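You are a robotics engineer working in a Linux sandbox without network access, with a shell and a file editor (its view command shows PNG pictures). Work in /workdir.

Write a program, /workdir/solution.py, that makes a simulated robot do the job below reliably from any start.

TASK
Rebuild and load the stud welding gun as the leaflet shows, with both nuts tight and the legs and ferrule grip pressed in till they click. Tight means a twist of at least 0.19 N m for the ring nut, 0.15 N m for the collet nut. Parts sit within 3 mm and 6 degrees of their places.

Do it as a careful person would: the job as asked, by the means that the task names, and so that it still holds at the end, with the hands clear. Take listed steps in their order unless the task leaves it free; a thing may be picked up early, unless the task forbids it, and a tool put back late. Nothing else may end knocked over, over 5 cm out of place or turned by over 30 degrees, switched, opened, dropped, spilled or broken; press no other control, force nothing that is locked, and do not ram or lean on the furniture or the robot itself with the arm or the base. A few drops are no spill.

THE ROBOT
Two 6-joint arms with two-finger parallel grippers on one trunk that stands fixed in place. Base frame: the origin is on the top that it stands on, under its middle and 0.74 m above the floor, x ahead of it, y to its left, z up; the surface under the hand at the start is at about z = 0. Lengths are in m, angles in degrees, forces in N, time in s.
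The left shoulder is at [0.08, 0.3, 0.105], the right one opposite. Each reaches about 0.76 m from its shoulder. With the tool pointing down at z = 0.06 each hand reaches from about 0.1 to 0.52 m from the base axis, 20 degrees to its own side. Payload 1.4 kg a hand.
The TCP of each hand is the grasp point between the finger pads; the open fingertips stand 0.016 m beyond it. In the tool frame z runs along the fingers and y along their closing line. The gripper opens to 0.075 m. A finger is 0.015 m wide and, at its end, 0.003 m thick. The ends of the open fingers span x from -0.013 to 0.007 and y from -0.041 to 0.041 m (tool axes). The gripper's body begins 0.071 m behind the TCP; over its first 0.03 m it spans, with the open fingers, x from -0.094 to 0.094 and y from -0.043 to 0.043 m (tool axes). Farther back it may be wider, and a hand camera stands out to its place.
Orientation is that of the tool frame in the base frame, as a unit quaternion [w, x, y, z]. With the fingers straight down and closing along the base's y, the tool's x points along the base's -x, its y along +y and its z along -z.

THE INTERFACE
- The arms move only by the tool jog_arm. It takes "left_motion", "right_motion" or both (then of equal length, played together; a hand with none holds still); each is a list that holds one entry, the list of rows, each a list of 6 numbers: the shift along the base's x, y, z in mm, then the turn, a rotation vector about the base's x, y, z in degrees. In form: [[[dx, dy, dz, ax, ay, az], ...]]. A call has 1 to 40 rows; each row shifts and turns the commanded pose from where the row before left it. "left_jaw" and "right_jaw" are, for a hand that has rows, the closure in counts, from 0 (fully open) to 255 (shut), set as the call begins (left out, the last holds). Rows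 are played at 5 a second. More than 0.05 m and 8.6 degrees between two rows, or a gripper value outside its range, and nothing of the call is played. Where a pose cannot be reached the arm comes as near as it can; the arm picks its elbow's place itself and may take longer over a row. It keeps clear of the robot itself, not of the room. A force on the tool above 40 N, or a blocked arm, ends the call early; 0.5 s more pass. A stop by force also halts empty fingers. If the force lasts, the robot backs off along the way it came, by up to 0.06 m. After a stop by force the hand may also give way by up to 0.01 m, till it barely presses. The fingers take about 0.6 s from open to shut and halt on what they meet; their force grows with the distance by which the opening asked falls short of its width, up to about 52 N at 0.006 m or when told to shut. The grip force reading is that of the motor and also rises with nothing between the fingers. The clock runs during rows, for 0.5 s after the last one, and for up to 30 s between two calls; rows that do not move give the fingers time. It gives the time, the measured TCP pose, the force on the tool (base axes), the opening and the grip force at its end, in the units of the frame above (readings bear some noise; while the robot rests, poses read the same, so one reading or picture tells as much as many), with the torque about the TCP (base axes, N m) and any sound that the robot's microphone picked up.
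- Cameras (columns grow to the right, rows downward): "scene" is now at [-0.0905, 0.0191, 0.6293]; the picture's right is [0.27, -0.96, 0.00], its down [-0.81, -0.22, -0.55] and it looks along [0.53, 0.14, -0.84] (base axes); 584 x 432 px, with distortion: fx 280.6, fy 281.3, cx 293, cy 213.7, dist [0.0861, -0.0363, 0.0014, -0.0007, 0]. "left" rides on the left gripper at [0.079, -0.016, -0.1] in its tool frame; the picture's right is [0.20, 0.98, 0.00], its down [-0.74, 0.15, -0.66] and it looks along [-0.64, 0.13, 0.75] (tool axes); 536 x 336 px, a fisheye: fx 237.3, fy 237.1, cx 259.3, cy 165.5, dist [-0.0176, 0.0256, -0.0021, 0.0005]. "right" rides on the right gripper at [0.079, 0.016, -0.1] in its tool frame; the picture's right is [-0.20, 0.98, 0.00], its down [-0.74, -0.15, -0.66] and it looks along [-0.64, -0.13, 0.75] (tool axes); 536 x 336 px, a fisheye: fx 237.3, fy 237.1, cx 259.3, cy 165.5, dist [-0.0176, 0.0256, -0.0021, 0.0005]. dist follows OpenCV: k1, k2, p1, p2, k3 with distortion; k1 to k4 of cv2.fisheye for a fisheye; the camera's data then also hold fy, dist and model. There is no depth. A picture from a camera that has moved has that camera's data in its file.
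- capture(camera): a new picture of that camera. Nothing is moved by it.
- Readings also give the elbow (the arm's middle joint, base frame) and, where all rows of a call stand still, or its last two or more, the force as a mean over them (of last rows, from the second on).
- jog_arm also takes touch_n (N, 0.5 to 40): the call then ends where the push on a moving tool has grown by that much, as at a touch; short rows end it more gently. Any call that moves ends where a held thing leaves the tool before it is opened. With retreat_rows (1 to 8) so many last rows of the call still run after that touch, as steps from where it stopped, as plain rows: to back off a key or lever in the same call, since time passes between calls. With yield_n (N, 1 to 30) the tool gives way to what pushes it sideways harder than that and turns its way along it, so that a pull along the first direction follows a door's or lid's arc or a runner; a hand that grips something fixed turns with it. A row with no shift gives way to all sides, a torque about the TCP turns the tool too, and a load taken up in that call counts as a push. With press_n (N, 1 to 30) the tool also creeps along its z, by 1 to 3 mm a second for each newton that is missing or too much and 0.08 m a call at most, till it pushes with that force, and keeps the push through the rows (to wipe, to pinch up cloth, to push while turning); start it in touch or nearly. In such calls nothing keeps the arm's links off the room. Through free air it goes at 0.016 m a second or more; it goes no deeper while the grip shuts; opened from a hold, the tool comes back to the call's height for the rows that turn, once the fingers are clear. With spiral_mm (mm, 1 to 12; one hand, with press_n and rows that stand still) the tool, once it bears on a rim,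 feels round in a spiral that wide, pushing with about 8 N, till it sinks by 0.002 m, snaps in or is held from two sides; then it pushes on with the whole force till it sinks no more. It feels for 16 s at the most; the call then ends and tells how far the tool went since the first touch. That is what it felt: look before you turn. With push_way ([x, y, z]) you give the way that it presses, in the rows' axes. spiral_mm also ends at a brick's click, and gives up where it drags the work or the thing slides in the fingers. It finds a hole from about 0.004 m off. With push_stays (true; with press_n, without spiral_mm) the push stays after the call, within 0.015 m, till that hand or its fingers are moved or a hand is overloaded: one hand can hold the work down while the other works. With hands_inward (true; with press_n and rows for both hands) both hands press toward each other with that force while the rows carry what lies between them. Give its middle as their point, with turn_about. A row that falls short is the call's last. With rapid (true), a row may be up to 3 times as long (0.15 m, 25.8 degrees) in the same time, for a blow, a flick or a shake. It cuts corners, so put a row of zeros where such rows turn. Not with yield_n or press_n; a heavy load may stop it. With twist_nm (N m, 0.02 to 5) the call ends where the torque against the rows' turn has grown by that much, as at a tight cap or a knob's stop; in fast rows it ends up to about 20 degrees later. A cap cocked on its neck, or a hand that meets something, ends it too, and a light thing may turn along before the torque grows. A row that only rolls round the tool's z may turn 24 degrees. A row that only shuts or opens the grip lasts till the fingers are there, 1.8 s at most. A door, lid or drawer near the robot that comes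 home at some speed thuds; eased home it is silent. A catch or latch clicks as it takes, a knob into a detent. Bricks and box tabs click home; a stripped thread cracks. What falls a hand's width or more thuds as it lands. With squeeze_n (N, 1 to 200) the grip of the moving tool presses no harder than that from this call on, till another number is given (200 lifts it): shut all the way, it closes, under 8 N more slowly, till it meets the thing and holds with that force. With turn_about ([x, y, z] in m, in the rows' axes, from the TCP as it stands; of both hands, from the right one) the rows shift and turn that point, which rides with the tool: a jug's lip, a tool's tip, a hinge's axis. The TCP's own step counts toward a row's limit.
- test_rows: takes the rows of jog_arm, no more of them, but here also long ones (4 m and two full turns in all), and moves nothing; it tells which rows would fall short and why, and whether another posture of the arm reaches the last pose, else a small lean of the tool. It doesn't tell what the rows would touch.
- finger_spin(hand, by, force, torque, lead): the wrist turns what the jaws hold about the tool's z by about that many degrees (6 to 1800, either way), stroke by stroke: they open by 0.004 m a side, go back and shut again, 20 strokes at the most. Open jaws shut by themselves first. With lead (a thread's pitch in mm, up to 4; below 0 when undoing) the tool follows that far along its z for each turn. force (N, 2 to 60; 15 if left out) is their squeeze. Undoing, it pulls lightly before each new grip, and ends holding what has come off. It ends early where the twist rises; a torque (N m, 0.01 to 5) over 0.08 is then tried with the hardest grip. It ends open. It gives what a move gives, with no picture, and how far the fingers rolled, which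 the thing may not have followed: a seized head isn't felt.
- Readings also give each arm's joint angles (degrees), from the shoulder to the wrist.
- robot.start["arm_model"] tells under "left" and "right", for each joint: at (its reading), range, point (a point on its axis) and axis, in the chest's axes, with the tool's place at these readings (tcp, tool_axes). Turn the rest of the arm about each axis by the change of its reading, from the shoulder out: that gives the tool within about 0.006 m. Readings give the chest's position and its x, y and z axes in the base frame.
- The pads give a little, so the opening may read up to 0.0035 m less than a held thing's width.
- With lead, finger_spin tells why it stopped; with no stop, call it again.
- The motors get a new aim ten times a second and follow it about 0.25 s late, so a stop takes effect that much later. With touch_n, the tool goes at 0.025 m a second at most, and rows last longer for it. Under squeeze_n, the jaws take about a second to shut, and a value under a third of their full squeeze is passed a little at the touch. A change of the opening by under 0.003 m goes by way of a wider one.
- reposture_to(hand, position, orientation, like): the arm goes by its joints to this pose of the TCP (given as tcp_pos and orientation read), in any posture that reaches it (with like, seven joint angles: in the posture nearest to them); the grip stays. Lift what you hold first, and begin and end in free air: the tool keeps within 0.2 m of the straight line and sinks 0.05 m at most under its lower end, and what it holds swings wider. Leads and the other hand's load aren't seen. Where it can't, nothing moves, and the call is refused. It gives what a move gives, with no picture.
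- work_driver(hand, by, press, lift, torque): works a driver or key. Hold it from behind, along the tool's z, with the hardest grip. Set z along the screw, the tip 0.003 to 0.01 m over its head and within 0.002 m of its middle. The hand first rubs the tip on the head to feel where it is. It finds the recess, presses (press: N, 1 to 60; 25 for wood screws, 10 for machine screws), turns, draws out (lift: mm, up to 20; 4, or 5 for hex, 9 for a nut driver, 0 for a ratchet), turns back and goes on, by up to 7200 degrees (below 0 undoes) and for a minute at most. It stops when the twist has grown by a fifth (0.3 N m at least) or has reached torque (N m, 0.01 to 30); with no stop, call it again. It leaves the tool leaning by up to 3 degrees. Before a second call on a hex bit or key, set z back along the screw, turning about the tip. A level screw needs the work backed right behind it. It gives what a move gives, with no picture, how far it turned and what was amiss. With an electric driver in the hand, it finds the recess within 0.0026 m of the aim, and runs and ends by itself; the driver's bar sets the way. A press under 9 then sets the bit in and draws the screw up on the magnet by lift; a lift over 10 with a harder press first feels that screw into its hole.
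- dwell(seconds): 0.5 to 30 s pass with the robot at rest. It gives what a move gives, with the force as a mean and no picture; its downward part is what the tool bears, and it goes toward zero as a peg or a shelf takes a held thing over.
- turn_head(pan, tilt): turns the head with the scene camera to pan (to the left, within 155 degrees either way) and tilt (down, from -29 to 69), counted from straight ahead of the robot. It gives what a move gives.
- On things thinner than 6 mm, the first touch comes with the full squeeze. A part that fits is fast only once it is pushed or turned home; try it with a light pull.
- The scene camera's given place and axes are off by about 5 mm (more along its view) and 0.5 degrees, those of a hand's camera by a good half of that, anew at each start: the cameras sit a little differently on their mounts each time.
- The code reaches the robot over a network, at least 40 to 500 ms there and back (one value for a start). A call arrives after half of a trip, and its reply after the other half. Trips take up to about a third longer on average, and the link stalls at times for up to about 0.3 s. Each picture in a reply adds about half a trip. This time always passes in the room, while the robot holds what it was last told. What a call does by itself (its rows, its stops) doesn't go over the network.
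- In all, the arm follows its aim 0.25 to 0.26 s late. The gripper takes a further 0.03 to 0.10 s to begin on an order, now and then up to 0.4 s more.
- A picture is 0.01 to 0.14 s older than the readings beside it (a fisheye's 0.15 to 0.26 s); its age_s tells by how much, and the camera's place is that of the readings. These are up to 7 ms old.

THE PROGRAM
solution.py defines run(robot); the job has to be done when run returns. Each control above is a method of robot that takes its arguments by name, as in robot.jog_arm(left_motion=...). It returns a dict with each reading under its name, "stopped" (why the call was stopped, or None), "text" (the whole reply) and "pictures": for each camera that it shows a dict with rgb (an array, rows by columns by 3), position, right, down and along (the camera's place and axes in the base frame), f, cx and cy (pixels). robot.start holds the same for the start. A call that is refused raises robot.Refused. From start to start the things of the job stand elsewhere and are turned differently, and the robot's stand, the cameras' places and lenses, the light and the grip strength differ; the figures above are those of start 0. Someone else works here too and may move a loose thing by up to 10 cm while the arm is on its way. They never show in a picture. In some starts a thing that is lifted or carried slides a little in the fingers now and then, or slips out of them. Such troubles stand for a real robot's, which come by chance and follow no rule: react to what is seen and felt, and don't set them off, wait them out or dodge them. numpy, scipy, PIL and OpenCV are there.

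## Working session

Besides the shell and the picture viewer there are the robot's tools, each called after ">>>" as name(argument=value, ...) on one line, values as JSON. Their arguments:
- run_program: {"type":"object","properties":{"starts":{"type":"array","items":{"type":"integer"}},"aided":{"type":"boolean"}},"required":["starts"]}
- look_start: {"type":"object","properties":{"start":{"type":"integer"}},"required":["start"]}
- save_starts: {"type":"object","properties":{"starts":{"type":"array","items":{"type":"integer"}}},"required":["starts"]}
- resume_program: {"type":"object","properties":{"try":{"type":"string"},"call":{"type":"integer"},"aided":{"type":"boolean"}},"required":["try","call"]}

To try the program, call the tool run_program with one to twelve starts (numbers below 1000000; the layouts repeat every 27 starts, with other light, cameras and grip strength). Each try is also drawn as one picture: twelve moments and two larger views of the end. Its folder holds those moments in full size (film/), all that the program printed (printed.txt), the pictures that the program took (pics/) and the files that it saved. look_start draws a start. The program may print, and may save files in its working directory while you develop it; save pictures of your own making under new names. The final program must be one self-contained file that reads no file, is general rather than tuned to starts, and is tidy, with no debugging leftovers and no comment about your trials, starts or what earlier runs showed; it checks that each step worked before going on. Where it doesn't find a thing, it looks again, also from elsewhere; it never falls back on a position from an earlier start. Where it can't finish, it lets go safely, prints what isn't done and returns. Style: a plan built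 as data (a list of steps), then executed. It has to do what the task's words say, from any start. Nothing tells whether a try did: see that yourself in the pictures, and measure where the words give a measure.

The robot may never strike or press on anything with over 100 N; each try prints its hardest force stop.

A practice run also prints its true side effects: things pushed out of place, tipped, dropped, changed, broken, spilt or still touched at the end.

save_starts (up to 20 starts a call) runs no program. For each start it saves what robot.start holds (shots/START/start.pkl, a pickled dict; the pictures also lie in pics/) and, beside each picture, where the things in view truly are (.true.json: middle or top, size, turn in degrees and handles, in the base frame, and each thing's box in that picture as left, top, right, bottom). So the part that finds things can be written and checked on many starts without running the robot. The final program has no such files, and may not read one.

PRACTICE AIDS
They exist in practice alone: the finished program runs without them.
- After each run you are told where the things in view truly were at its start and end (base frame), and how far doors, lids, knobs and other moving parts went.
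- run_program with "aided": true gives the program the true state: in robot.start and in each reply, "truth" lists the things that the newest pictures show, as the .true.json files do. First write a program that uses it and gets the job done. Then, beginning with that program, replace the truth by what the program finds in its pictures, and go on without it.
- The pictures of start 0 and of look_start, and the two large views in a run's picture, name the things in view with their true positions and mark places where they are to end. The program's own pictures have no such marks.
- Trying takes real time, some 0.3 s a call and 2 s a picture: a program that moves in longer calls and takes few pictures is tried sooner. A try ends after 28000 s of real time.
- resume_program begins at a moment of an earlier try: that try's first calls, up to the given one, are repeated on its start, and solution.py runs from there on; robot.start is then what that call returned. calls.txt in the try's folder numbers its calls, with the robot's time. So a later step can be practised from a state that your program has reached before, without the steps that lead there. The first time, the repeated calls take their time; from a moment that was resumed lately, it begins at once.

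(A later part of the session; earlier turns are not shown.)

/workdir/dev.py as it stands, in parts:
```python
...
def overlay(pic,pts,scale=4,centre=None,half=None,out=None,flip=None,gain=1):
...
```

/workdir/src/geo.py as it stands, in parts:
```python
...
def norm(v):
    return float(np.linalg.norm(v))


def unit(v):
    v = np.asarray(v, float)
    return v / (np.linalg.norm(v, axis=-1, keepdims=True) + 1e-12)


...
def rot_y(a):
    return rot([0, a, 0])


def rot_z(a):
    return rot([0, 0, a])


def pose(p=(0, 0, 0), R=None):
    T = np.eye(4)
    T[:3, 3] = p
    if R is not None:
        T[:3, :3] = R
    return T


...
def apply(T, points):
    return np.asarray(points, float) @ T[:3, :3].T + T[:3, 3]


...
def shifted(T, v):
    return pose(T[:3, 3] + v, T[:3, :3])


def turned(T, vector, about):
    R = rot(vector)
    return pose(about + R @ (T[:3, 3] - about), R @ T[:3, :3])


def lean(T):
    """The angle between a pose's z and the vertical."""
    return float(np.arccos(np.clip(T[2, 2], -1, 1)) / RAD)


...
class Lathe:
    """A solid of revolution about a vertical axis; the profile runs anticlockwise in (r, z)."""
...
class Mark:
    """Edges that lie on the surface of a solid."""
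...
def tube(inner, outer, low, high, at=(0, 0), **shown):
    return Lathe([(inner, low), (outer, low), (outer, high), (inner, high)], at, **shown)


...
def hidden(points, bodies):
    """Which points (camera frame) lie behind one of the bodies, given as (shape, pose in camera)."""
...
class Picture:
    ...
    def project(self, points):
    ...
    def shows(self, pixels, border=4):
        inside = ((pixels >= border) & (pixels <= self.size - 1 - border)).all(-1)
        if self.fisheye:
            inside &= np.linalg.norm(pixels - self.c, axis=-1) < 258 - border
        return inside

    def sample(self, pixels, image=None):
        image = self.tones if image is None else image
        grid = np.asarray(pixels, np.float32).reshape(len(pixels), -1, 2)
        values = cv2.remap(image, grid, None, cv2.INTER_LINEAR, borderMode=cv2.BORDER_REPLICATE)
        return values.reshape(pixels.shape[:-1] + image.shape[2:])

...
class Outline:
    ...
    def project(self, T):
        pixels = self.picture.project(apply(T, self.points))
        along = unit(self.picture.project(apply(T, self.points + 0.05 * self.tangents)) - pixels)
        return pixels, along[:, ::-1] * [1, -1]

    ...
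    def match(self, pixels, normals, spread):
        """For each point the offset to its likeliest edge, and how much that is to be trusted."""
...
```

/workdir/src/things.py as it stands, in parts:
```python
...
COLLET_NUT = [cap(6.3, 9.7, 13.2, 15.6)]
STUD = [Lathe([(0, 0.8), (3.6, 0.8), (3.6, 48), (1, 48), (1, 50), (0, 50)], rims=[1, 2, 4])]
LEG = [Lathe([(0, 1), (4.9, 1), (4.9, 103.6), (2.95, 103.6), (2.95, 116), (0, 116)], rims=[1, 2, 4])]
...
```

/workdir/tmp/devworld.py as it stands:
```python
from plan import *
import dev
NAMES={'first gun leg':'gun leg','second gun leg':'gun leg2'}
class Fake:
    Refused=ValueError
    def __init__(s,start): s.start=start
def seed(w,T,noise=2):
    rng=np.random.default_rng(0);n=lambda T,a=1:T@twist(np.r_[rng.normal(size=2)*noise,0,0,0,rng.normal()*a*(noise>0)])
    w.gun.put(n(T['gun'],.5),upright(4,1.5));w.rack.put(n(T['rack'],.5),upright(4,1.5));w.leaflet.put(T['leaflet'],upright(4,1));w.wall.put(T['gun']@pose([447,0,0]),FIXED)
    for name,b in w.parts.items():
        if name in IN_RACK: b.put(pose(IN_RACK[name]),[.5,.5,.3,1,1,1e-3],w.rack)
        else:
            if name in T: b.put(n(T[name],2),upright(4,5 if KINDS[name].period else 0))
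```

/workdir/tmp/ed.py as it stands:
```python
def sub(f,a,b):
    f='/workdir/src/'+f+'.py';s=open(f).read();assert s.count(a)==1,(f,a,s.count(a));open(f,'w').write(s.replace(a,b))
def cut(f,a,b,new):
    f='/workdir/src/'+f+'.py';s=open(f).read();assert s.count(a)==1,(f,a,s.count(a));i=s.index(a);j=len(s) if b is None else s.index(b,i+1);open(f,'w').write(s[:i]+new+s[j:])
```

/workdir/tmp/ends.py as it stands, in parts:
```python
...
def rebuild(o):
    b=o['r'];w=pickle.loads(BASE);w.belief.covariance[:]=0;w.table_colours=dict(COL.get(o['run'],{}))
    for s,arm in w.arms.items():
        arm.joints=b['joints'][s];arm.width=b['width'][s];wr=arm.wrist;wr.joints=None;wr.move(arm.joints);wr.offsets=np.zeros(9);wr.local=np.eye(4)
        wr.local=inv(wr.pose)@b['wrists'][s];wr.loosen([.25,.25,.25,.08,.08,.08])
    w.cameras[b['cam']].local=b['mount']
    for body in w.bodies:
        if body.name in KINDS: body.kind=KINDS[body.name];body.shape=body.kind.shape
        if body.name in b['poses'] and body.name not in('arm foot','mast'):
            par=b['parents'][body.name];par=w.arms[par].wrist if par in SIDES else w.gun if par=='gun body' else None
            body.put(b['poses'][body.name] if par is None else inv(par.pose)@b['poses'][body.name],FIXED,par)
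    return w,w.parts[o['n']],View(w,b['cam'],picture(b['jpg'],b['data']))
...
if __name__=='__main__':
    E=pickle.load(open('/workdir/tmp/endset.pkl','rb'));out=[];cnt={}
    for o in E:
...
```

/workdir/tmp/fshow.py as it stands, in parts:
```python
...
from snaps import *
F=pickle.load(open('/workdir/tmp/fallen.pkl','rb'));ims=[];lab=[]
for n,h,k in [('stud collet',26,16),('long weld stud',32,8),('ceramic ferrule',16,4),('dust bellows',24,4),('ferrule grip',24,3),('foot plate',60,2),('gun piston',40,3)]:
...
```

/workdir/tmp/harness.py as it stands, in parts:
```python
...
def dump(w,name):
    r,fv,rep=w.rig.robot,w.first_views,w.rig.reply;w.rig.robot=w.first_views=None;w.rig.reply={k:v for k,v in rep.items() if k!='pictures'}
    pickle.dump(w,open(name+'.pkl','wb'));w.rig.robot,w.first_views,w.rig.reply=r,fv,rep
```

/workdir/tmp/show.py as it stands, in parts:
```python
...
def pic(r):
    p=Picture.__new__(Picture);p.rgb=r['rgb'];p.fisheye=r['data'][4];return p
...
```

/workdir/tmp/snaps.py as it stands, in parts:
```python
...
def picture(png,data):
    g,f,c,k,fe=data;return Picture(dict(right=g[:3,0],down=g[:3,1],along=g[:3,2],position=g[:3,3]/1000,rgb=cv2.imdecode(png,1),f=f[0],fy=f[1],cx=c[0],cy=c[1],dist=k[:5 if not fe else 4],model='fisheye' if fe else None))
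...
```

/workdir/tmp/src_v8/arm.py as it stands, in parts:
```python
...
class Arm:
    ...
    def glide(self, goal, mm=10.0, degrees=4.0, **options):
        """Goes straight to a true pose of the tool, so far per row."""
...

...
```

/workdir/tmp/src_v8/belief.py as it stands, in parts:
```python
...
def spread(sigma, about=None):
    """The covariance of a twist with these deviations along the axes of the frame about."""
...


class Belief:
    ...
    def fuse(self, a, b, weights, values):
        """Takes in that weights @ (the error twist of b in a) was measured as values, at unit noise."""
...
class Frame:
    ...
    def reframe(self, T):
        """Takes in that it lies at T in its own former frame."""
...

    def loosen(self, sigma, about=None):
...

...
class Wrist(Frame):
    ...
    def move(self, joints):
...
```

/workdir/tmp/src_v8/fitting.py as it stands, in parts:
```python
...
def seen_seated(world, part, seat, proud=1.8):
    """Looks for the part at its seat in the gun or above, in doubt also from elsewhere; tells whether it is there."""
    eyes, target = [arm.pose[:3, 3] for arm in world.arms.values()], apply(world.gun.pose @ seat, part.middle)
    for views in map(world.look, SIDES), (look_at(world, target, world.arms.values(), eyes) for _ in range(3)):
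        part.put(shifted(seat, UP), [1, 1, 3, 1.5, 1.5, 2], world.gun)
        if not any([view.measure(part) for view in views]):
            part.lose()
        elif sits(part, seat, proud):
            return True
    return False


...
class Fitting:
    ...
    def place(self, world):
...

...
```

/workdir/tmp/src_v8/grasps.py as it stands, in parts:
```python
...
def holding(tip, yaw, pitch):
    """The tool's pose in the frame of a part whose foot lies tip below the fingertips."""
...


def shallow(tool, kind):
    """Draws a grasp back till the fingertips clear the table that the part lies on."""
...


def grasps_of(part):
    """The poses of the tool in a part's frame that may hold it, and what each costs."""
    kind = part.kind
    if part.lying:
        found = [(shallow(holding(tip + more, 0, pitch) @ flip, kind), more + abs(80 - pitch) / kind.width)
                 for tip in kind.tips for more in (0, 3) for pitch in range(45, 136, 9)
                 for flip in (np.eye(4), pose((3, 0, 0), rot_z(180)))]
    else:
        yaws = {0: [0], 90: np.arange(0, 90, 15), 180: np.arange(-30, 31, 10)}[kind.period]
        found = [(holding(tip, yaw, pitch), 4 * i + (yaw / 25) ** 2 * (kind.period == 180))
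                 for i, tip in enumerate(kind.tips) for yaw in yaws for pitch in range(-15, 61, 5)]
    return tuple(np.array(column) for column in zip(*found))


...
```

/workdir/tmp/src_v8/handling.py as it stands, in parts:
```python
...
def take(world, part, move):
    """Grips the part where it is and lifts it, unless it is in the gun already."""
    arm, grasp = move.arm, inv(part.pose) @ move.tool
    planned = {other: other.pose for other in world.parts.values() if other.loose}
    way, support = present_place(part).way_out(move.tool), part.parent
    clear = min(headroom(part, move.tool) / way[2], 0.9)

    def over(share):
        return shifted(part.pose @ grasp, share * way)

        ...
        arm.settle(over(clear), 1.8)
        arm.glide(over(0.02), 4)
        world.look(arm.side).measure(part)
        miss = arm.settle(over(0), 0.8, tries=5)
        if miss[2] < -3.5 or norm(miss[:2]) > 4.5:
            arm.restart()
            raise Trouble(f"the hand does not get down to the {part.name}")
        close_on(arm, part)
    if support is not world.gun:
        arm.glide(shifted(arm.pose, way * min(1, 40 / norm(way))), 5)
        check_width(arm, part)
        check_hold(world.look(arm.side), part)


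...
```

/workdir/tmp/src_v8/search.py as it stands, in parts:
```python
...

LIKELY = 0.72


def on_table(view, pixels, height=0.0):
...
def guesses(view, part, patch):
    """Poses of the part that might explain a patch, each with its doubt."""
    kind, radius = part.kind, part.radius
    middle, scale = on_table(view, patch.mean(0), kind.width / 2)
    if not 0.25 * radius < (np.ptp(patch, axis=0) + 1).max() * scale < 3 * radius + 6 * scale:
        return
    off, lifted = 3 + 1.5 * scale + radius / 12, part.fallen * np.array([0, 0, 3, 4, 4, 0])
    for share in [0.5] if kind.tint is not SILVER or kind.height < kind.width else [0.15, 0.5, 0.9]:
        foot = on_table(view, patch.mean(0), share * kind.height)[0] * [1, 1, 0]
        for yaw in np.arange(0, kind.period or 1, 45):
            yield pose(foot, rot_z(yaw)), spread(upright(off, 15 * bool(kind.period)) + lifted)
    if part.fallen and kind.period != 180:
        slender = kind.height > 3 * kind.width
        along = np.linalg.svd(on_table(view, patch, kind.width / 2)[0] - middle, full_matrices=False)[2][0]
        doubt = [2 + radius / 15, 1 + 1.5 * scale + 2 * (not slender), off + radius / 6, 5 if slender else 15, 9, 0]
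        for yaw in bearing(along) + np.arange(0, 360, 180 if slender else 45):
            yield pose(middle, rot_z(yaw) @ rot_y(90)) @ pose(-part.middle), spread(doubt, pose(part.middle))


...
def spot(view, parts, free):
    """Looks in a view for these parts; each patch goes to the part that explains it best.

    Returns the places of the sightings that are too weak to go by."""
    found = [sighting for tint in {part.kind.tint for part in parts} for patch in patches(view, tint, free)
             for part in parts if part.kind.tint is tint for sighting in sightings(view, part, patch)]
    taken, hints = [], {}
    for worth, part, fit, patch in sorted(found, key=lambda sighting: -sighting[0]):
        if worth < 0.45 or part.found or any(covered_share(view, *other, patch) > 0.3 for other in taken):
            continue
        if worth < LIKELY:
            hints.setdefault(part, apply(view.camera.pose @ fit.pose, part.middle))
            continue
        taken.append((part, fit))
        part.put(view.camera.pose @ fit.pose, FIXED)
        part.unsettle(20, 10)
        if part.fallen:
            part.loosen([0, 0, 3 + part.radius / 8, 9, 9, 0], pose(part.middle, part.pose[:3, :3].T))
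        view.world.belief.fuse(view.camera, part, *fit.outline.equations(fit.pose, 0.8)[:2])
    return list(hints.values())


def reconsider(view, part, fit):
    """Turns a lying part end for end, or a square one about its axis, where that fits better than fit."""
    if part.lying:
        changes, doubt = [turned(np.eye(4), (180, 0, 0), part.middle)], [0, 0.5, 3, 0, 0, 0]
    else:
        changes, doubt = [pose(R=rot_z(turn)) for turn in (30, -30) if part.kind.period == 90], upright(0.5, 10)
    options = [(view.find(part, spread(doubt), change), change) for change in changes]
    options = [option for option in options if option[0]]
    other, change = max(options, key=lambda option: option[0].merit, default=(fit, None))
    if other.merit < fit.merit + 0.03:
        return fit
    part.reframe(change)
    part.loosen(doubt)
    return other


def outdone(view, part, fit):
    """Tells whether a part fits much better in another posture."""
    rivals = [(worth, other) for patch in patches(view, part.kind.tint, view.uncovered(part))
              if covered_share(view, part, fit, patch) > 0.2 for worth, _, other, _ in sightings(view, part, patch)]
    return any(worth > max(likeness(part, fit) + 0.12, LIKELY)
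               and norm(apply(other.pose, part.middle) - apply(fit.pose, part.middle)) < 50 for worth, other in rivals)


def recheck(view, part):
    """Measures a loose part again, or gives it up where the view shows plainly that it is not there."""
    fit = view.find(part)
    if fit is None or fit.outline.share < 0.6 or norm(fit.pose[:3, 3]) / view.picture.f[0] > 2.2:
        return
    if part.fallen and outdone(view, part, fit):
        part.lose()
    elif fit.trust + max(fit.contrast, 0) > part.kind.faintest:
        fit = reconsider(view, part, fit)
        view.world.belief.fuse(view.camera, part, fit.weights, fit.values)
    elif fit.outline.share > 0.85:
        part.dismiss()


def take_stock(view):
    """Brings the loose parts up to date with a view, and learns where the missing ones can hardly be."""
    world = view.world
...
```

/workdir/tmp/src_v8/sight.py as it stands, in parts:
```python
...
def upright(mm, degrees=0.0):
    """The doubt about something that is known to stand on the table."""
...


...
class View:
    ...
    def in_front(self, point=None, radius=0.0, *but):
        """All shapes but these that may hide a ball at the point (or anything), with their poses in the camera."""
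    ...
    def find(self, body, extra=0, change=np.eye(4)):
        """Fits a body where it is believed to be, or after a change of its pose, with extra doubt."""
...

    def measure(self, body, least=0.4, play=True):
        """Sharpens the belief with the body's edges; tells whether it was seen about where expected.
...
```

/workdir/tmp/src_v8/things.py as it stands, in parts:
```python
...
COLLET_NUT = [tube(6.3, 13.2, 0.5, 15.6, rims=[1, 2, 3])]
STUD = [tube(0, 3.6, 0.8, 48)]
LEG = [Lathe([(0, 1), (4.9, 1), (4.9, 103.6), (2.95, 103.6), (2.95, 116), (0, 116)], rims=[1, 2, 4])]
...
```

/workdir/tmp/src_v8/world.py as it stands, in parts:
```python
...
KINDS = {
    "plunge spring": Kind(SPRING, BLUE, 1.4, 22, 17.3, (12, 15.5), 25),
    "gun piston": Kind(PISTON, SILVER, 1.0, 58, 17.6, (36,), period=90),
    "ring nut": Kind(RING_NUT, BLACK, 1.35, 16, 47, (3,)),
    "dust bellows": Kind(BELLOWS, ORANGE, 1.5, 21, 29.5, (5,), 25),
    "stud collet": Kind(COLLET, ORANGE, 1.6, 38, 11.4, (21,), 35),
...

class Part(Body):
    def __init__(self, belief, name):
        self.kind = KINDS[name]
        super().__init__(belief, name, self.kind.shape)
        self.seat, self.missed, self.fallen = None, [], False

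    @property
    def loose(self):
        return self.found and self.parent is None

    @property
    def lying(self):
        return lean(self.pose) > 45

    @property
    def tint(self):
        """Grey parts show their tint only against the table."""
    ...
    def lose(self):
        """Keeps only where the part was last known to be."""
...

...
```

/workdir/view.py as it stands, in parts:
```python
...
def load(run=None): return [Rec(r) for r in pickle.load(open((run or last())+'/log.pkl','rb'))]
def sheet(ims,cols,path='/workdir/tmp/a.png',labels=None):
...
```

```bash
cd /workdir && cat tmp/sol_inj.py; sed -n 1,47p src/handling.py; sed -n 144,180p src/handling.py; cat src/travel.py
```

```text
import sys
sys.path[:0]=['/workdir/tmp']
import sol_dev
from sol_dev import *
TODO=set();RNG=[None]
_must=Arm.must_follow
def must(s,path,**o):
    if s.load is not None and s.load.name in TODO and len(path)>10 and sys._getframe(1).f_code.co_name=='travel':
        TODO.discard(s.load.name);s.follow(path[:RNG[0].integers(1,int(len(path)*.6))]);s.open_to(s.load.kind.width+12);s.grip(20);raise Trouble('DROP')
    return _must(s,path,**o)
Arm.must_follow=must
def run(robot):
    RNG[0]=rng=np.random.default_rng(int(abs(robot.start['left_tcp_pos'][1])*1e5+abs(robot.start['right_tcp_pos'][0])*1e4))
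    TODO.update(rng.choice([n for n in KINDS],3,replace=False).tolist())
    sol_dev.run(robot)
from search import *

# ---------------------------------------------------------------- taking and leaving parts

SLID = np.array([2.5, 0.05, 2.5, 0.1, 6, 3])


def headroom(part, tool):
    """How far the fingertips have to rise from a grasp to be over the part."""
    top = apply(part.pose, np.concatenate([solid.corners for solid in part.shape]))[:, 2].max()
    return top - apply(tool, (1.5, 0, 15.6))[2] + 5


def contact(part):
    """In the frame of a held part: the middle of the pads, with z up the part and y across the pads."""
    tool = inv(part.local)
    across = unit(tool[:3, 1] * [1, 1, 0])
    height = np.clip(apply(tool, (1.5, 0, 10))[2], 0, part.kind.height)
    return pose(height * UP, np.column_stack([np.cross(across, UP), across, UP]))


def centre_in_fingers(part):
    """Takes in that flat pads hold a round part midway between them, with its axis along their faces."""
    at, axis = apply(part.local, contact(part)[:3, 3]), part.local[:3, 2]
    centred = shifted(turned(part.local, np.cross(axis, axis * [1, 0, 1]) / RAD, at), [0, -at[1], 0])
    part.tie(part.parent, centred, [1e3, 0.15, 1e3, 0.3, 1e3, 1e3], contact(part))


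def spans(arm, part):
    return -4 < arm.width - part.kind.width < 2.5


def check_width(arm, part):
    if not spans(arm, part):
        raise Trouble(f"the {part.name} is not between the fingers")


def close_on(arm, part):
    arm.grip(part.kind.squeeze)
    if part.loose and not spans(arm, part):
        part.lose()
    check_width(arm, part)
    part.ride(arm.wrist)
    arm.load, part.seat = part, None
    part.loosen([0.4, 3, 0.4, 2 + 3 * abs(part.local[1, 2]) / RAD, 1.0, 1.5], contact(part))
    centre_in_fingers(part)


def let_go(arm, part, support):
    arm.relax()
    part.ride(support)
    arm.load = None
    arm.open_to(part.kind.width + 7)


def backed_off(arm, tool, distance):
    """The pose from drawing the open fingers away in their own plane, as steeply as the arm can."""
    back = np.cross(UP, tool[:3, 1])
    goals = np.array([shifted(tool, distance * (np.cos(slope) * UP + np.sin(slope) * back))
                      for slope in np.arange(0, 80, 15) * RAD])
    return goals[joint_room(arm.side, arm.wrist.joints_for(goals)).clip(None, 2).argmax()]


def set_down(world, arm, places):
    """Puts the held part down on the table, at the best of the places."""
    part = arm.load
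    grasp = inv(part.local)[None]
    options = [(*hold_costs(world, part, arm, place, grasp, 8, 0.5), place) for place in places]
    options = [option for option in options if np.isfinite(option[0][0])]
    if not options:
        raise Trouble(f"there is no room to put the {part.name} down")
    _, poses, place = min(options, key=lambda option: option[0][0] + lean(option[2].pose) / 3)
    way = place.way_out(poses[0] @ grasp[0])
    travel(world, arm, shifted(poses[0] @ grasp[0], way))
    check_hold(world.look(arm.side), part)
    arm.glide(shifted(poses[0] @ inv(part.local), 6 * UP), 6)
    arm.glide(shifted(poses[0] @ inv(part.local), -1.5 * UP), 2, free=False, push=arm.give(-UP))
    let_go(arm, part, None)
    part.put(poses[0], FIXED)
    part.unsettle(3, 3)
    arm.glide(shifted(arm.pose, way), 6)
    if not world.look(arm.side).measure(part):
        part.lose()
from grasps import *

# ---------------------------------------------------------------- getting there and looking

SIGHT_LINE = rot_y(-27) @ UP
TUCKED = (-35.0, -5, -12, 0, 0)


def travel(world, arm, goal, width=None, shove=True):
    """Takes the arm, with its load, clear of everything to a true pose of the tool; the other may have to make way.

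    Empty fingers get to width: they close before the way and open after it."""
    q, other = arm.joints_along([goal])[0], world.other(arm)
    if np.abs(arm.bias).max() > 1.3:
        arm.restart()
    narrow = min(arm.width, width or arm.width)
    space = Space(world, arm, narrow, None if arm.load is None else (arm.load, arm.load.local))
    unsure = np.sqrt(np.trace(world.belief.doubt(None, arm.wrist)[:3, :3]))
    way = not space.meets_other(q) and (space.path(q, 22 + unsure) or space.path(q, 10 + unsure / 2))
    if way:
        arm.must_follow(paced(arm.side, way), **(dict(width=width, squeeze_n=200) if width == narrow else {}))
        if width is not None and width > narrow + 1:
            arm.open_to(width)
    elif shove and other.load is None:
        park(world, other, shove=False)
        travel(world, arm, goal, width, False)
    else:
        raise Trouble(f"no free way for the {arm.side} arm")


def park(world, arm, turn=15, shove=True):
    """Draws the arm back to its own side, high over the table."""
    outward = 1 if arm.side == "left" else -1
    q = np.array([(outward * (turn + more), *TUCKED) for more in (0, 20, 40, -15)])
    room = Space(world, arm, arm.FULL_WIDTH).room(q)
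    if room.max() < 0:
        raise Trouble(f"there is no room for the {arm.side} arm")
    travel(world, arm, arm.wrist.true(q[room.clip(None, 45).argmax()]), shove=shove)


def viewpoints(world, arm, target, pitches, distances):
    """Poses of the tool whose camera has the target just clear of the fingertips, and their costs."""
    mount = world.cameras[arm.side].local[:3, 3]
    turns = [pointing(yaw, pitch) for yaw in range(0, 360, 12) for pitch in pitches]
    tools = np.array([pose(target - R @ (far * SIGHT_LINE + mount), R) for R in turns for far in distances])
    space = Space(world, arm, arm.FULL_WIDTH, alone=True)
    costs = posture_costs(space, tools)
    tools, costs = tools[np.isfinite(costs)], costs[np.isfinite(costs)]
    if not len(costs):
        raise Trouble(f"the {arm.side} hand cannot look there")
    q = arm.wrist.joints_for(tools)
    costs += 30 * screened(world, arm, tools, target) + np.abs(q - arm.joints).max(1) / 40
    return tools, costs + (30 - space.room(q)).clip(0) / 2


def travel_to_best(world, arm, tools, costs, shove):
    """Takes the open hand to the cheapest of the poses that there is a way to."""
    for _ in range(3):
        best = tools[costs.argmin()]
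        with suppress(Trouble):
            if norm(best[:3, 3] - arm.pose[:3, 3]) > 15:
                travel(world, arm, best, arm.FULL_WIDTH, shove)
            return
        costs = costs + 1e3 * (np.linalg.norm(tools[:, :3, 3] - best[:3, 3], axis=1) < 110)
    raise Trouble(f"no free way for the {arm.side} arm")


def stand_by(world, arm, busy, y=0):
    """Puts the arm where its camera sees the gun at this y from the side, clear of the other hand's poses busy.

    Where there is no such place, it stays."""
    with suppress(Trouble):
        tools, costs = viewpoints(world, arm, apply(world.gun.pose, 165 * UP), (10, 25, 40, 55), (270, 330, 400, 470))
        other = world.other(arm)
        stops = other.wrist.joints_for(np.array(busy))
        way = np.concatenate([np.linspace(a, b, 4) for a, b in zip([other.joints, *stops], stops)])[1:]
        balls = outline_balls(arm, arm.wrist.joints_for(tools))
        gaps = ball_gaps(balls, outline_balls(other, way).reshape(1, -1, 4))
        costs += 3 * (45 - np.minimum(gaps, ball_gaps(balls, outline_balls(other, other.joints[None])))).clip(0)
        sight = unit((world.gun.position - tools[:, :3, 3]) * [1, 1, 0])
        costs += (80 + 25 * min(world.setbacks, 3) - gaps).clip(0) / 2
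        costs += 8 * (sight @ np.cross(busy[-1][:3, 1], UP)) ** 2
        costs += 40 * (np.sign(y) * sight @ world.gun.pose[:3, 1] - 0.5).clip(0)
        costs += np.linalg.norm(tools[:, :2, 3] - world.gun.position[:2], axis=1) / 40
        travel_to_best(world, arm, tools, costs, False)
```

```bash
cd /workdir && cat src/space.py; grep -h "left the tool" runs/04*/printed.txt | grep -o "|[a-z]* t[0-9]*[^|]*left the tool" | sed 's/ .*\[!/ /' | head -30
```

```text
from sight import *

# ---------------------------------------------------------------- keeping clear


def ball_gaps(a, b):
    """The smallest gap between the balls a (n, i, 4) and b (n or 1, j, 4)."""
    squares = ((a[..., :3] ** 2).sum(-1)[:, :, None] + (b[..., :3] ** 2).sum(-1)[:, None]
               - 2 * a[..., :3] @ np.swapaxes(b[..., :3], 1, 2))
    return (np.sqrt(squares.clip(0)) - a[:, :, None, 3] - b[:, None, :, 3]).min((1, 2))


def load_balls(body, T):
    """Balls that enclose a body held at T in the tool."""
    size = body.high - body.low
    axis = int(size.argmax())
    radius = np.sort(size)[1] / 2
    steps = np.linspace(radius * 0.6, size[axis] - radius * 0.6, int(size[axis] / radius)) - size[axis] / 2
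    centres = body.middle + steps[:, None] * np.eye(3)[axis]
    return np.column_stack([apply(T, centres), np.full(len(steps), radius * 1.1)])


def outline_balls(arm, q):
    """For joint angles (n, 6) the balls that roughly enclose the arm down to its fingertips."""
    hand = [*body_balls(arm.side)[-4:], (-66, 0, -80, 48), (-20, 0, -75, 50), (-10, 0, -35, 48), (0, 0, 0, 40)]
    return np.concatenate(arm_balls(arm.wrist, np.nan_to_num(q), hand), 1)


class Space:
    """The room that one arm has, with its fingers open so wide and a load in them."""

    KEEP_OUT = [(box((20, 100), (191, 409), (0, 56)), 0), *((solid, 8) for solid in MAST)]
    UNSEEN = 45

    def __init__(self, world, arm, width, load=None, ignore=(), alone=False):
        self.arm, self.alone = arm, alone
        body, fingers = body_balls(arm.side), finger_balls(width)
        self.tool = np.vstack([body, fingers, *([] if load is None else [load_balls(*load)])])
        self.fine, self.guarded = len(self.tool) - len(body), np.vstack([body - (0, 0, 0, 8), fingers[::2]])
        self.bodies = [body for body in world.bodies
                       if body.found and body not in ignore and not isinstance(body.parent, Wrist)]
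        other = world.other(arm)
        self.other = outline_balls(other, other.joints[None])[:, :len(LINK_BALLS[0]) if alone else None]

    def keep_out_gaps(self, q):
        """The gap between the hand as it is read and the room round the arms' feet and the mast, which the robot
        keeps it out of."""
        T = forward(self.arm.side, q)
        centres = (self.guarded[:, :3] @ np.swapaxes(T[:, :3, :3], 1, 2) + T[:, None, :3, 3]).reshape(-1, 3)
        centres[:, 1] = np.abs(centres[:, 1])
        gaps = np.min([solid.distance(centres) - margin for solid, margin in self.KEEP_OUT], 0)
        return (gaps.reshape(len(q), -1) - self.guarded[:, 3]).min(1)

    def gaps(self, q):
        """For joint angles (n, 6) the margins (n, 8) of the fingers and load, of the rest of the arm to things,
        table, keep-out, itself and the other arm, of the joints, and the hand's lowest height."""
        groups = arm_balls(self.arm.wrist, np.nan_to_num(q), self.tool)
        balls, hand = np.concatenate(groups[1:], 1), np.concatenate(groups[3:], 1)
        flat = balls.reshape(-1, 4)
        near = np.min([body.distance(flat[:, :3]) - body.berth for body in self.bodies], 0) - flat[:, 3]
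        near = near.reshape(len(q), -1)
        heights = hand[..., 2] - hand[..., 3]
        itself = np.minimum(ball_gaps(hand, groups[0]) - 14, ball_gaps(hand, groups[1]) + 8)
        apart = ball_gaps(balls, self.other) - (22 if self.alone else 30)
        return np.stack([near[:, -self.fine:].min(1), near[:, :-self.fine].min(1), heights[:, :-self.fine].min(1),
                         self.keep_out_gaps(np.nan_to_num(q)), itself, apart,
                         joint_room(self.arm.side, q) * 8, heights.min(1)], 1)

    def margins(self, q):
        """The gaps on the way, where things may stand unseen on the table."""
        return self.gaps(q) - self.UNSEEN * np.eye(8)[-1]

    def room(self, q):
        return self.margins(q).min(1)

    def meets_other(self, q):
        return self.gaps(q[None])[0, 5] < 0

    def path(self, goal, wanted):
        """Joint angles that lead from where the arm is to the goal, or None."""
        ends = np.array([self.arm.joints, goal])
        scale = np.array([1.0, 1, 1, 0.6, 0.45, 0.25])
        spare = self.margins(ends) - 2

        def free(a, b):
            q = np.array(between(a, b, 1.6 / scale))
            away = np.linalg.norm((q[:, None] - ends) * scale, axis=2)
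            needed = np.minimum(wanted, (spare + 0.7 * away[..., None]).min(1))
            return all((self.margins(q[i]) >= needed[i]).all() for i in (slice(len(q) // 2 % 5, None, 5), slice(None)))

        def grow(tree, target):
            nodes, parents = tree
            i = int(np.linalg.norm((np.array(nodes) - target) * scale, axis=1).argmin())
            for q in between(nodes[i], target, 14 / scale):
                if not free(nodes[i], q):
                    return None
                nodes.append(q)
                parents.append(i)
                i = len(nodes) - 1
            return i

        def branch(tree, i):
            return [tree[0][i]] + (branch(tree, tree[1][i]) if i else [])

        if free(*ends):
            return list(ends)
        rng = np.random.default_rng(1)
        trees = ([ends[0]], [0]), ([ends[1]], [0])
        for turn in range(600):
            a, b = trees[turn % 2], trees[1 - turn % 2]
            share = rng.uniform()
            detour = rng.normal(size=6) * (10 + turn / 15) * [1, 1, 1, 1, 0.5, 0.5]
            size = len(a[0])
            grow(a, (share * ends[0] + (1 - share) * ends[1] + detour).clip(*LIMITS[self.arm.side]))
            met = grow(b, a[0][-1]) if len(a[0]) > size else None
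            if met is not None:
                way = branch(a, len(a[0]) - 1)[::-1] + branch(b, met)[1:]
                return self.shortened(way[::-1] if turn % 2 else way, free)
        return None

    @staticmethod
    def shortened(way, free):
        short = [0]
        while short[-1] < len(way) - 1:
            short.append(next(j for j in range(len(way) - 1, short[-1], -1)
                              if j == short[-1] + 1 or free(way[short[-1]], way[j])))
        return [way[i] for i in short]


def paced(side, corners):
    """Rows of joint angles along a path's legs, slower where each leg begins and ends."""
    rows = []
    for a, b in zip(corners, corners[1:]):
        poses = forward(side, np.linspace(a, b, 9))
        length = np.linalg.norm(np.diff(poses[:, :3, 3], axis=0), axis=1).sum()
        turn = sum(norm(rotvec(inv(A) @ B)) for A, B in zip(poses, poses[1:]))
        t = np.array(between(0.0, 1.0, 1 / max(length / 26, turn / 5.5, np.abs(b - a).max() / 6, 2)))
        rows += list(a + (b - a) * (t - 0.11 * np.sin(2 * np.pi * t))[:, None])
    return rows
|nut  205 stopped in row 9 (left hand): the held thing left the tool
|piston  51 stopped in row 9 (left hand): the held thing left the tool
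|plate  623 stopped in row 8 (right hand): the held thing left the tool
|nut  240 stopped in row 14 (left hand): the held thing left the tool
```

```bash
cd /workdir && cat > tmp/fshow2.py <<'EOF'
import sys
from show import load,overlay,pic,sheet
from snaps import *
ims=[];lab=[]
for run,n,h,z in [('049_start346','ceramic ferrule',14,8),('049_start351','ceramic ferrule',14,8),('049_start346','stud collet',12,34),('049_start351','long weld stud',10,47)]:
    L=load('/workdir/runs/'+run);S=[(i,r) for i,r in enumerate(L) if r['tag']==n and n in r['poses'] and r['cam']!='scene']
    for i,r in (S[:4]+S[-4:] if 'ferr' in n else S[:2]+S[-2:]+[(i,r) for i,r in enumerate(L) if i>S[-1][0] and r['tag']!=n][3:7]):
        p=picture(r['jpg'],r['data']);X=apply(inv(r['camT'])@r['poses'][n],(0,0,z));c=p.project(X);hh=h*p.f[0]/norm(X)
        ims.append(overlay(pic(r),[],centre=tuple(c),half=(hh,hh),out=200,gain=1.2));lab.append('%d %.1f'%(i,norm(X)/p.f[0]))
sheet(ims,8,'/workdir/tmp/a.png',labels=lab)
EOF
./py tmp/fshow2.py
```

```text
(no output)
```

View /workdir/tmp/a.png

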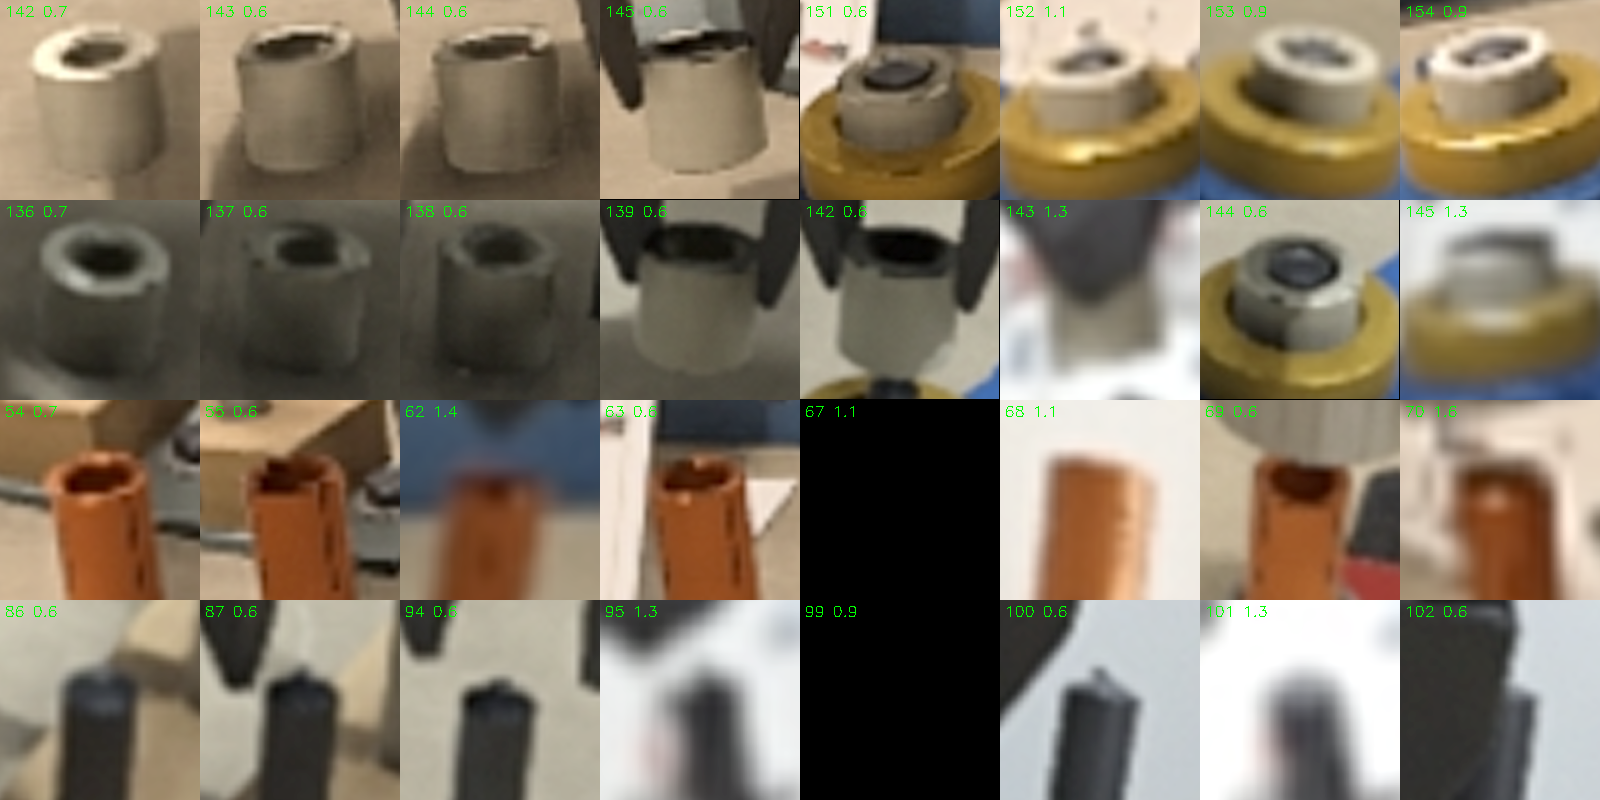

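```bash
cd /workdir && cat > tmp/ends2.py <<'EOF'
from ends import *
from show import overlay,sheet,pic
F=pickle.load(open('/workdir/tmp/fallen.pkl','rb'));E=pickle.load(open('/workdir/tmp/endset.pkl','rb'))
MARK={'stud collet':(37,4.85),'long weld stud':(49,2.6)}
def spot_contrast(view,part,T,z,r):
    eye=inv(T)[:3,3];aside=r*unit(np.cross(UP,eye))
    pts=np.array([[(z+d)*UP+s*aside for s in(0,-1,1)] for d in(-1,-.5,0,.5,1)])
    X=apply(T,pts.reshape(-1,3))
    if hidden(X[6:7],[(part.shape,T),*view.in_front(None,0,part)])[0] or not view.picture.shows(view.picture.project(X)).all(): return None
    L=view.picture.sample(view.picture.project(X).reshape(5,3,2),view.picture.tints)[...,0]
    d=L[:,1:]-L[:,:1]
    return d.min(1).max(),(-d).min(1).max()
out=[]
for o in F+[e for e in E if e['n']=='stud collet' and e['t']['tilt']<5][:60]:
    n=o['n'];t=o['t']
    if n not in MARK or t['centre'][2]>.03 or 'mount' not in o['r'] or o['r']['cam']=='scene' or (abs(t['tilt']-90)>3 and t['tilt']>5): continue
    c=np.array(t['centre'])*1000
    if norm(c-o['r']['camT'][:3,3])>270: continue
    try: w,part,view=rebuild(o)
    except TypeError: continue
    fits=[]
    for yaw in ([t['yaw']+90,t['yaw']] if t['tilt']>5 else [0]):
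        part.put(pose(c,rot_z(yaw)@rot_y(90*(t['tilt']>5)))@pose(-part.middle),FIXED);part.loosen([2,2,2,3,3,0],pose(part.middle));f=view.find(part)
        if f: fits.append((f.merit,yaw,f))
    if not fits: continue
    m,yaw,f=max(fits,key=lambda x:x[0])
    if m<.6 or f.outline.share<.6: continue
    flip=turned(np.eye(4),(180,0,0),(0,0,18.85 if 'collet' in n else 24.4));T=f.pose
    cs=[spot_contrast(view,part,U,*MARK[n]) for U in(T,T@flip)];cos=unit(inv(T)[:3,3]-part.middle)[2]
    p=view.picture;X=apply(T,part.middle);hh=30*p.f[0]/norm(X)
    out.append(dict(run=o['run'],i=o['i'],n=n,yaw=yaw,tilt=t['tilt'],cs=cs,cos=cos,scale=norm(X)/p.f[0],im=overlay(pic(dict(o['r'],rgb=p.rgb)),[p.project(apply(T,[(0,0,part.kind.height+5)]))],centre=tuple(p.project(X)),half=(hh,hh),out=200,gain=1.3)))
pickle.dump(out,open('/workdir/tmp/ends2.pkl','wb'))
f=lambda c:'   -/-   ' if c is None else '%4.2f/%4.2f'%c
for r in out:
    if r['tilt']>5: print(r['run'][-3:],r['i'],r['n'][-6:],r['yaw'],'cos %.2f sc %.1f'%(r['cos'],r['scale']),f(r['cs'][0]),f(r['cs'][1]))
print('upright',sorted(round(float(r['cs'][0][0]),2) for r in out if r['tilt']<5 and r['cs'][0]))
S=[r for r in out if r['tilt']>5];sheet([r['im'] for r in S[:32]],8,'/workdir/tmp/a.png',labels=['%s %d'%(r['run'][-3:],r['i']) for r in S[:32]])
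EOF
./py tmp/ends2.py
```

```text
135 41 d stud 215.0 cos 0.56 sc 0.9    -/-       -/-   
137 28 collet 109.0 cos 0.29 sc 1.1 0.37/-0.45    -/-   
137 56 d stud 53.0 cos -0.35 sc 0.9    -/-       -/-   
137 64 d stud 53.0 cos 0.37 sc 1.1    -/-       -/-   
139 41 d stud 14.0 cos -0.54 sc 1.1    -/-       -/-   
139 42 d stud 14.0 cos -0.11 sc 1.1    -/-       -/-   
139 55 d stud 14.0 cos -0.29 sc 0.9    -/-       -/-   
139 62 d stud 14.0 cos -0.24 sc 0.9    -/-       -/-   
141 40 collet 126.0 cos -0.11 sc 1.1    -/-    -0.01/0.21
141 47 collet 126.0 cos -0.12 sc 1.1    -/-    -0.08/-0.01
145 36 d stud 268.0 cos 0.48 sc 1.1    -/-       -/-   
145 43 d stud 268.0 cos 0.68 sc 1.0    -/-       -/-   
124 61 collet 44.0 cos -0.55 sc 1.1    -/-    0.32/-0.31
124 62 collet 44.0 cos -0.59 sc 1.1    -/-    0.32/-0.35
124 64 collet 44.0 cos -0.22 sc 0.9    -/-    0.19/0.04
124 65 collet 44.0 cos -0.20 sc 0.7    -/-    0.75/0.10
124 66 collet 44.0 cos -0.30 sc 0.6    -/-    0.60/-0.08
124 67 collet 44.0 cos -0.36 sc 0.6    -/-    0.58/0.11
124 69 collet 223.0 cos 0.12 sc 0.8 -0.20/0.45    -/-   
124 71 collet 223.0 cos 0.56 sc 0.9 0.26/-0.47    -/-   
124 72 collet 223.0 cos 0.57 sc 1.1 0.28/-0.32    -/-   
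124 73 collet 223.0 cos 0.19 sc 0.9 0.20/0.23    -/-   
316 180 d stud 244.0 cos 0.43 sc 0.9    -/-       -/-   
316 182 d stud 244.0 cos 0.70 sc 1.0    -/-       -/-   
316 187 d stud 244.0 cos 0.79 sc 0.7    -/-       -/-   
316 195 d stud 244.0 cos 0.82 sc 0.7    -/-       -/-   
316 196 d stud 244.0 cos 0.89 sc 0.6    -/-       -/-   
316 201 d stud 270.0 cos 0.21 sc 0.7    -/-       -/-   
316 202 d stud 270.0 cos 0.29 sc 0.6    -/-       -/-   
316 203 d stud 270.0 cos 0.43 sc 0.6    -/-       -/-   
upright [1.02, 1.07]
```

```bash
cd /workdir && cat > tmp/ends3.py <<'EOF'
from ends import *
import glob
SH={'stud collet':([tube(4.0,5.7,.7,37,rims=[1,2])],[Mark(('ring',(0,0,37),4.0))]),
    'long weld stud':([tube(0,3.6,.8,47.5)],[Lathe([(0,47.5),(3.6,47.5),(.8,48.6),(.8,50),(0,50)],rims=[3],sides=[2])])}
def spot(view,T,z,r):
    eye=inv(T)[:3,3];aside=r*unit(np.cross(UP,eye))
    pts=np.array([[(z+d)*UP+s*aside for s in(0,-1,1)] for d in(-1,-.5,0,.5,1)]);X=apply(T,pts.reshape(-1,3))
    L=view.picture.sample(view.picture.project(X).reshape(5,3,2),view.picture.tints)[...,0];d=L[:,1:]-L[:,:1]
    return d.min(1).max()
res={}
for d in sorted(glob.glob('/workdir/runs/04[78]*/log.pkl'))[:12]:
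    L=pickle.load(open(d,'rb'));run=d.split('/')[-2]
    for i,r in enumerate(L):
      for n in SH:
        if r['cam']=='scene' or r['parents'].get(n)!='gun body' or r['tag']!=n: continue
        t=[t for t in r['truth'] if t['name']==n]
        c=apply(r['poses'][n],(0,0,KINDS[n].height))
        if not t or norm(c-r['camT'][:3,3])>230 or abs(t[0]['centre'][2]*1000+KINDS[n].height/2-c[2])>3: continue
        w,part,view=rebuild(dict(r=r,run=run,n=n));part.loosen([.5,.5,1,.5,.5,0]);f=view.find(part)
        if f is None: continue
        res.setdefault((n,t[0]['tilt']>90),[]).append((run[-3:],i,round(norm(c-r['camT'][:3,3])/237,1),round(float(spot(view,f.pose,*((37,4.85) if 'collet' in n else (49.5,2.6)))),2)))
for k,v in res.items(): print(k,' '.join('%s:%d@%.1f=%.2f'%x for x in v))
EOF
./py tmp/ends3.py
```

```text
('stud collet', False) 313:68@0.6=1.65 316:83@0.6=1.27 318:66@0.6=1.64 319:66@0.6=1.49 323:63@0.6=1.34 330:63@0.6=1.59 331:63@0.6=1.39 332:64@0.6=1.48 333:63@0.6=1.30 334:64@0.6=1.55 335:62@0.6=1.82
('long weld stud', False) 313:100@0.6=0.29 318:104@0.6=0.55 319:96@0.6=0.58 323:95@0.6=0.89 330:95@0.6=0.73 331:97@0.6=0.32 332:94@0.6=0.00 333:93@0.6=0.42 334:95@0.6=1.24 335:94@0.6=0.48
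('long weld stud', True) 316:210@0.5=0.10
```

```bash
cd /workdir && cat > tmp/e1.py <<'EOF'
from ed import *
sub('things','''STUD = [Lathe([(0, 0.8), (3.6, 0.8), (3.6, 48), (1, 48), (1, 50), (0, 50)], rims=[1, 2, 4])]''','''STUD = [tube(0, 3.6, 0.8, 48)]''')
sub('world','''class Part(Body):
    def __init__(self, belief, name):
        self.kind = KINDS[name]
        super().__init__(belief, name, self.kind.shape)
        self.seat, self.missed, self.fallen = None, [], False
''','''class Part(Body):
    """A part to be fitted. Once it has fallen, faith sums up what speaks for its ends being as believed."""

    def __init__(self, belief, name):
        self.kind = KINDS[name]
        super().__init__(belief, name, self.kind.shape)
        self.seat, self.missed, self.fallen, self.faith = None, [], False, 0.0
        self.flip = turned(np.eye(4), (180, 0, 0), self.middle)
''')
sub('world','''    def lying(self):
        return lean(self.pose) > 45
''','''    def lying(self):
        return 45 < lean(self.pose) < 135
''')
cut('grasps','''    kind = part.kind
    if part.lying:''','''    return tuple(np.array(column)''','''    kind = part.kind
    yaws = {0: [0], 90: np.arange(0, 90, 15), 180: np.arange(-30, 31, 10)}[kind.period]
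    found = [(holding(tip, yaw, pitch), 4 * i + (yaw / 25) ** 2 * (kind.period == 180))
             for i, tip in enumerate(kind.tips) for yaw in yaws for pitch in range(-15, 61, 5)]
    if lean(part.pose) > 45:
        found = [(part.flip @ tool, cost) for tool, cost in found if not part.lying]
        found += [(shallow(holding(tip + more, 0, pitch) @ roll, kind), more + abs(80 - pitch) / kind.width)
                  for tip in kind.tips for more in (0, 3) for pitch in range(45, 136, 9)
                  for roll in (np.eye(4), pose((3, 0, 0), rot_z(180)))]
''')
sub('search','''        for yaw in np.arange(0, kind.period or 1, 45):
            yield pose(foot, rot_z(yaw)), spread(upright(off, 15 * bool(kind.period)) + lifted)
''','''        for yaw in np.arange(0, kind.period or 1, 45):
            doubt = spread(upright(off, 15 * bool(kind.period)) + lifted)
            yield pose(foot, rot_z(yaw)), doubt
            if part.fallen and part.name in STEPPED:
                yield pose(foot, rot_z(yaw)) @ part.flip, doubt
''')
sub('search','''LIKELY = 0.72
''','''LIKELY = 0.72
STEPPED = ("gun piston", "ferrule grip")
''')
sub('search','''        if part.fallen:
            part.loosen([0, 0, 3 +''','''        if part.fallen:
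            part.faith = 0.0
            part.loosen([0, 0, 3 +''')
cut('search','''def reconsider(view, part, fit):''','''def outdone(''','''def reconsider(view, part, fit):
    """Turns a square part that stands about its axis, where that fits better than fit."""
    changes = [pose(R=rot_z(turn)) for turn in (30, -30) if part.kind.period == 90 and not part.lying]
    options = [(view.find(part, spread(upright(0.5, 10)), change), change) for change in changes]
    options = [option for option in options if option[0]]
    other, change = max(options, key=lambda option: option[0].merit, default=(fit, None))
    if other.merit < fit.merit + 0.03:
        return fit
    part.reframe(change)
    part.loosen(upright(0.5, 10))
    return other


def own_edges(view, part, fit, rival):
    """How much those edges of a fit speak for it that its rival does not have."""
    (pixels, normals), (others, across) = (each.outline.project(each.pose) for each in (fit, rival))
    apart = pixels[:, None] - others
    shared = ((np.linalg.norm(apart, axis=2) < 2.2) & (np.abs((apart * across).sum(2)) < 1.3)
              & (np.abs(normals @ across.T) > 0.7))
    return (fit.outline.match(pixels, normals, 0.8)[1] - 0.45) @ ~shared.any(1)


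def open_top(view, part, fit, rival):
    """How much a dark hole in the top speaks for a fit, where the view is close and steep enough."""
    picture, top, eye = view.picture, part.high[2] * UP, inv(fit.pose)[:3, 3]
    points = apply(fit.pose, top + np.outer((0, -1, 1), 0.85 * part.high[0] * unit(np.cross(UP, eye))))
    plain = picture.shows(picture.project(points)) & ~hidden(points, view.in_front(None, 0, part))
    if unit(eye - top)[2] < 0.3 or norm(eye - top) > 0.85 * picture.f[0] or not plain.all():
        return 0.0
    hole, *rim = picture.sample(picture.project(points)[:, None], picture.tints)[:, 0, 0]
    return np.clip(15 * (min(rim) - hole - 0.55), -8, 8)


TELLTALES = {"stud collet": open_top,
             **dict.fromkeys((*STEPPED, "ring nut", "collet nut", "first gun leg", "second gun leg"), own_edges)}


def turned_over(view, part):
    """Weighs which end of a fallen part is which; takes it in, and tells, if they are the other way round."""
    telltale, doubt = TELLTALES.get(part.name), [0.5, 0.5, 2.5, 0, 0, 0]
    fits = [view.find(part), view.find(part, spread(doubt), part.flip)] if part.fallen and telltale else [None]
    if all(fits):
        part.faith += telltale(view, part, *fits) - telltale(view, part, *reversed(fits))
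    if part.faith > -3:
        return False
    part.faith = -part.faith
    part.reframe(part.flip)
    part.loosen(doubt)
    view.measure(part, play=False)
    return True


''')
sub('search','''        view.world.belief.fuse(view.camera, part, fit.weights, fit.values)
    elif''','''        view.world.belief.fuse(view.camera, part, fit.weights, fit.values)
        turned_over(view, part)
    elif''')
sub('fitting','''        part.put(shifted(seat, UP), [1, 1, 3, 1.5, 1.5, 2], world.gun)
        if not any([view.measure(part) for view in views]):
            part.lose()
        elif sits''','''        part.put(shifted(seat, UP), [1, 1, 3, 1.5, 1.5, 2], world.gun)
        showing = [view for view in views if view.measure(part)]
        if not showing:
            part.lose()
        elif any(turned_over(view, part) for view in showing):
            return False
        elif sits''')
sub('handling','''    """Grips the part where it is and lifts it, unless it is in the gun already."""''','''    """Grips the part where it is and lifts it, unless it is in the gun and to stay there."""''')
sub('handling','''    if support is not world.gun:
        arm.glide(shifted(arm.pose, way''','''    if support is not world.gun or move.place.frame is None:
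        arm.glide(shifted(arm.pose, way''')
EOF
./py tmp/e1.py; sed -n 18,34p src/grasps.py; grep -n "lying" src/*.py; cat tmp/ed.py
```

```text
def grasps_of(part):
    """The poses of the tool in a part's frame that may hold it, and what each costs."""
    kind = part.kind
    yaws = {0: [0], 90: np.arange(0, 90, 15), 180: np.arange(-30, 31, 10)}[kind.period]
    found = [(holding(tip, yaw, pitch), 4 * i + (yaw / 25) ** 2 * (kind.period == 180))
             for i, tip in enumerate(kind.tips) for yaw in yaws for pitch in range(-15, 61, 5)]
    if lean(part.pose) > 45:
        found = [(part.flip @ tool, cost) for tool, cost in found if not part.lying]
        found += [(shallow(holding(tip + more, 0, pitch) @ roll, kind), more + abs(80 - pitch) / kind.width)
                  for tip in kind.tips for more in (0, 3) for pitch in range(45, 136, 9)
                  for roll in (np.eye(4), pose((3, 0, 0), rot_z(180)))]
    return tuple(np.array(column) for column in zip(*found))


def spins(kind, T, step):
src/grasps.py:27:        found = [(part.flip @ tool, cost) for tool, cost in found if not part.lying]
src/search.py:108:    changes = [pose(R=rot_z(turn)) for turn in (30, -30) if part.kind.period == 90 and not part.lying]
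src/world.py:57:    def lying(self):
src/world.py:70:        """Allows for its lying elsewhere on the table."""
src/world.py:71:        self.loosen(upright(mm, degrees * bool(self.kind.period or self.lying)), pose(self.middle, self.pose[:3, :3].T))
def sub(f,a,b):
    f='/workdir/src/'+f+'.py';s=open(f).read();assert s.count(a)==1,(f,a,s.count(a));open(f,'w').write(s.replace(a,b))
def cut(f,a,b,new):
    f='/workdir/src/'+f+'.py';s=open(f).read();assert s.count(a)==1,(f,a,s.count(a));i=s.index(a);j=len(s) if b is None else s.index(b,i+1);open(f,'w').write(s[:i]+new+s[j:])
```

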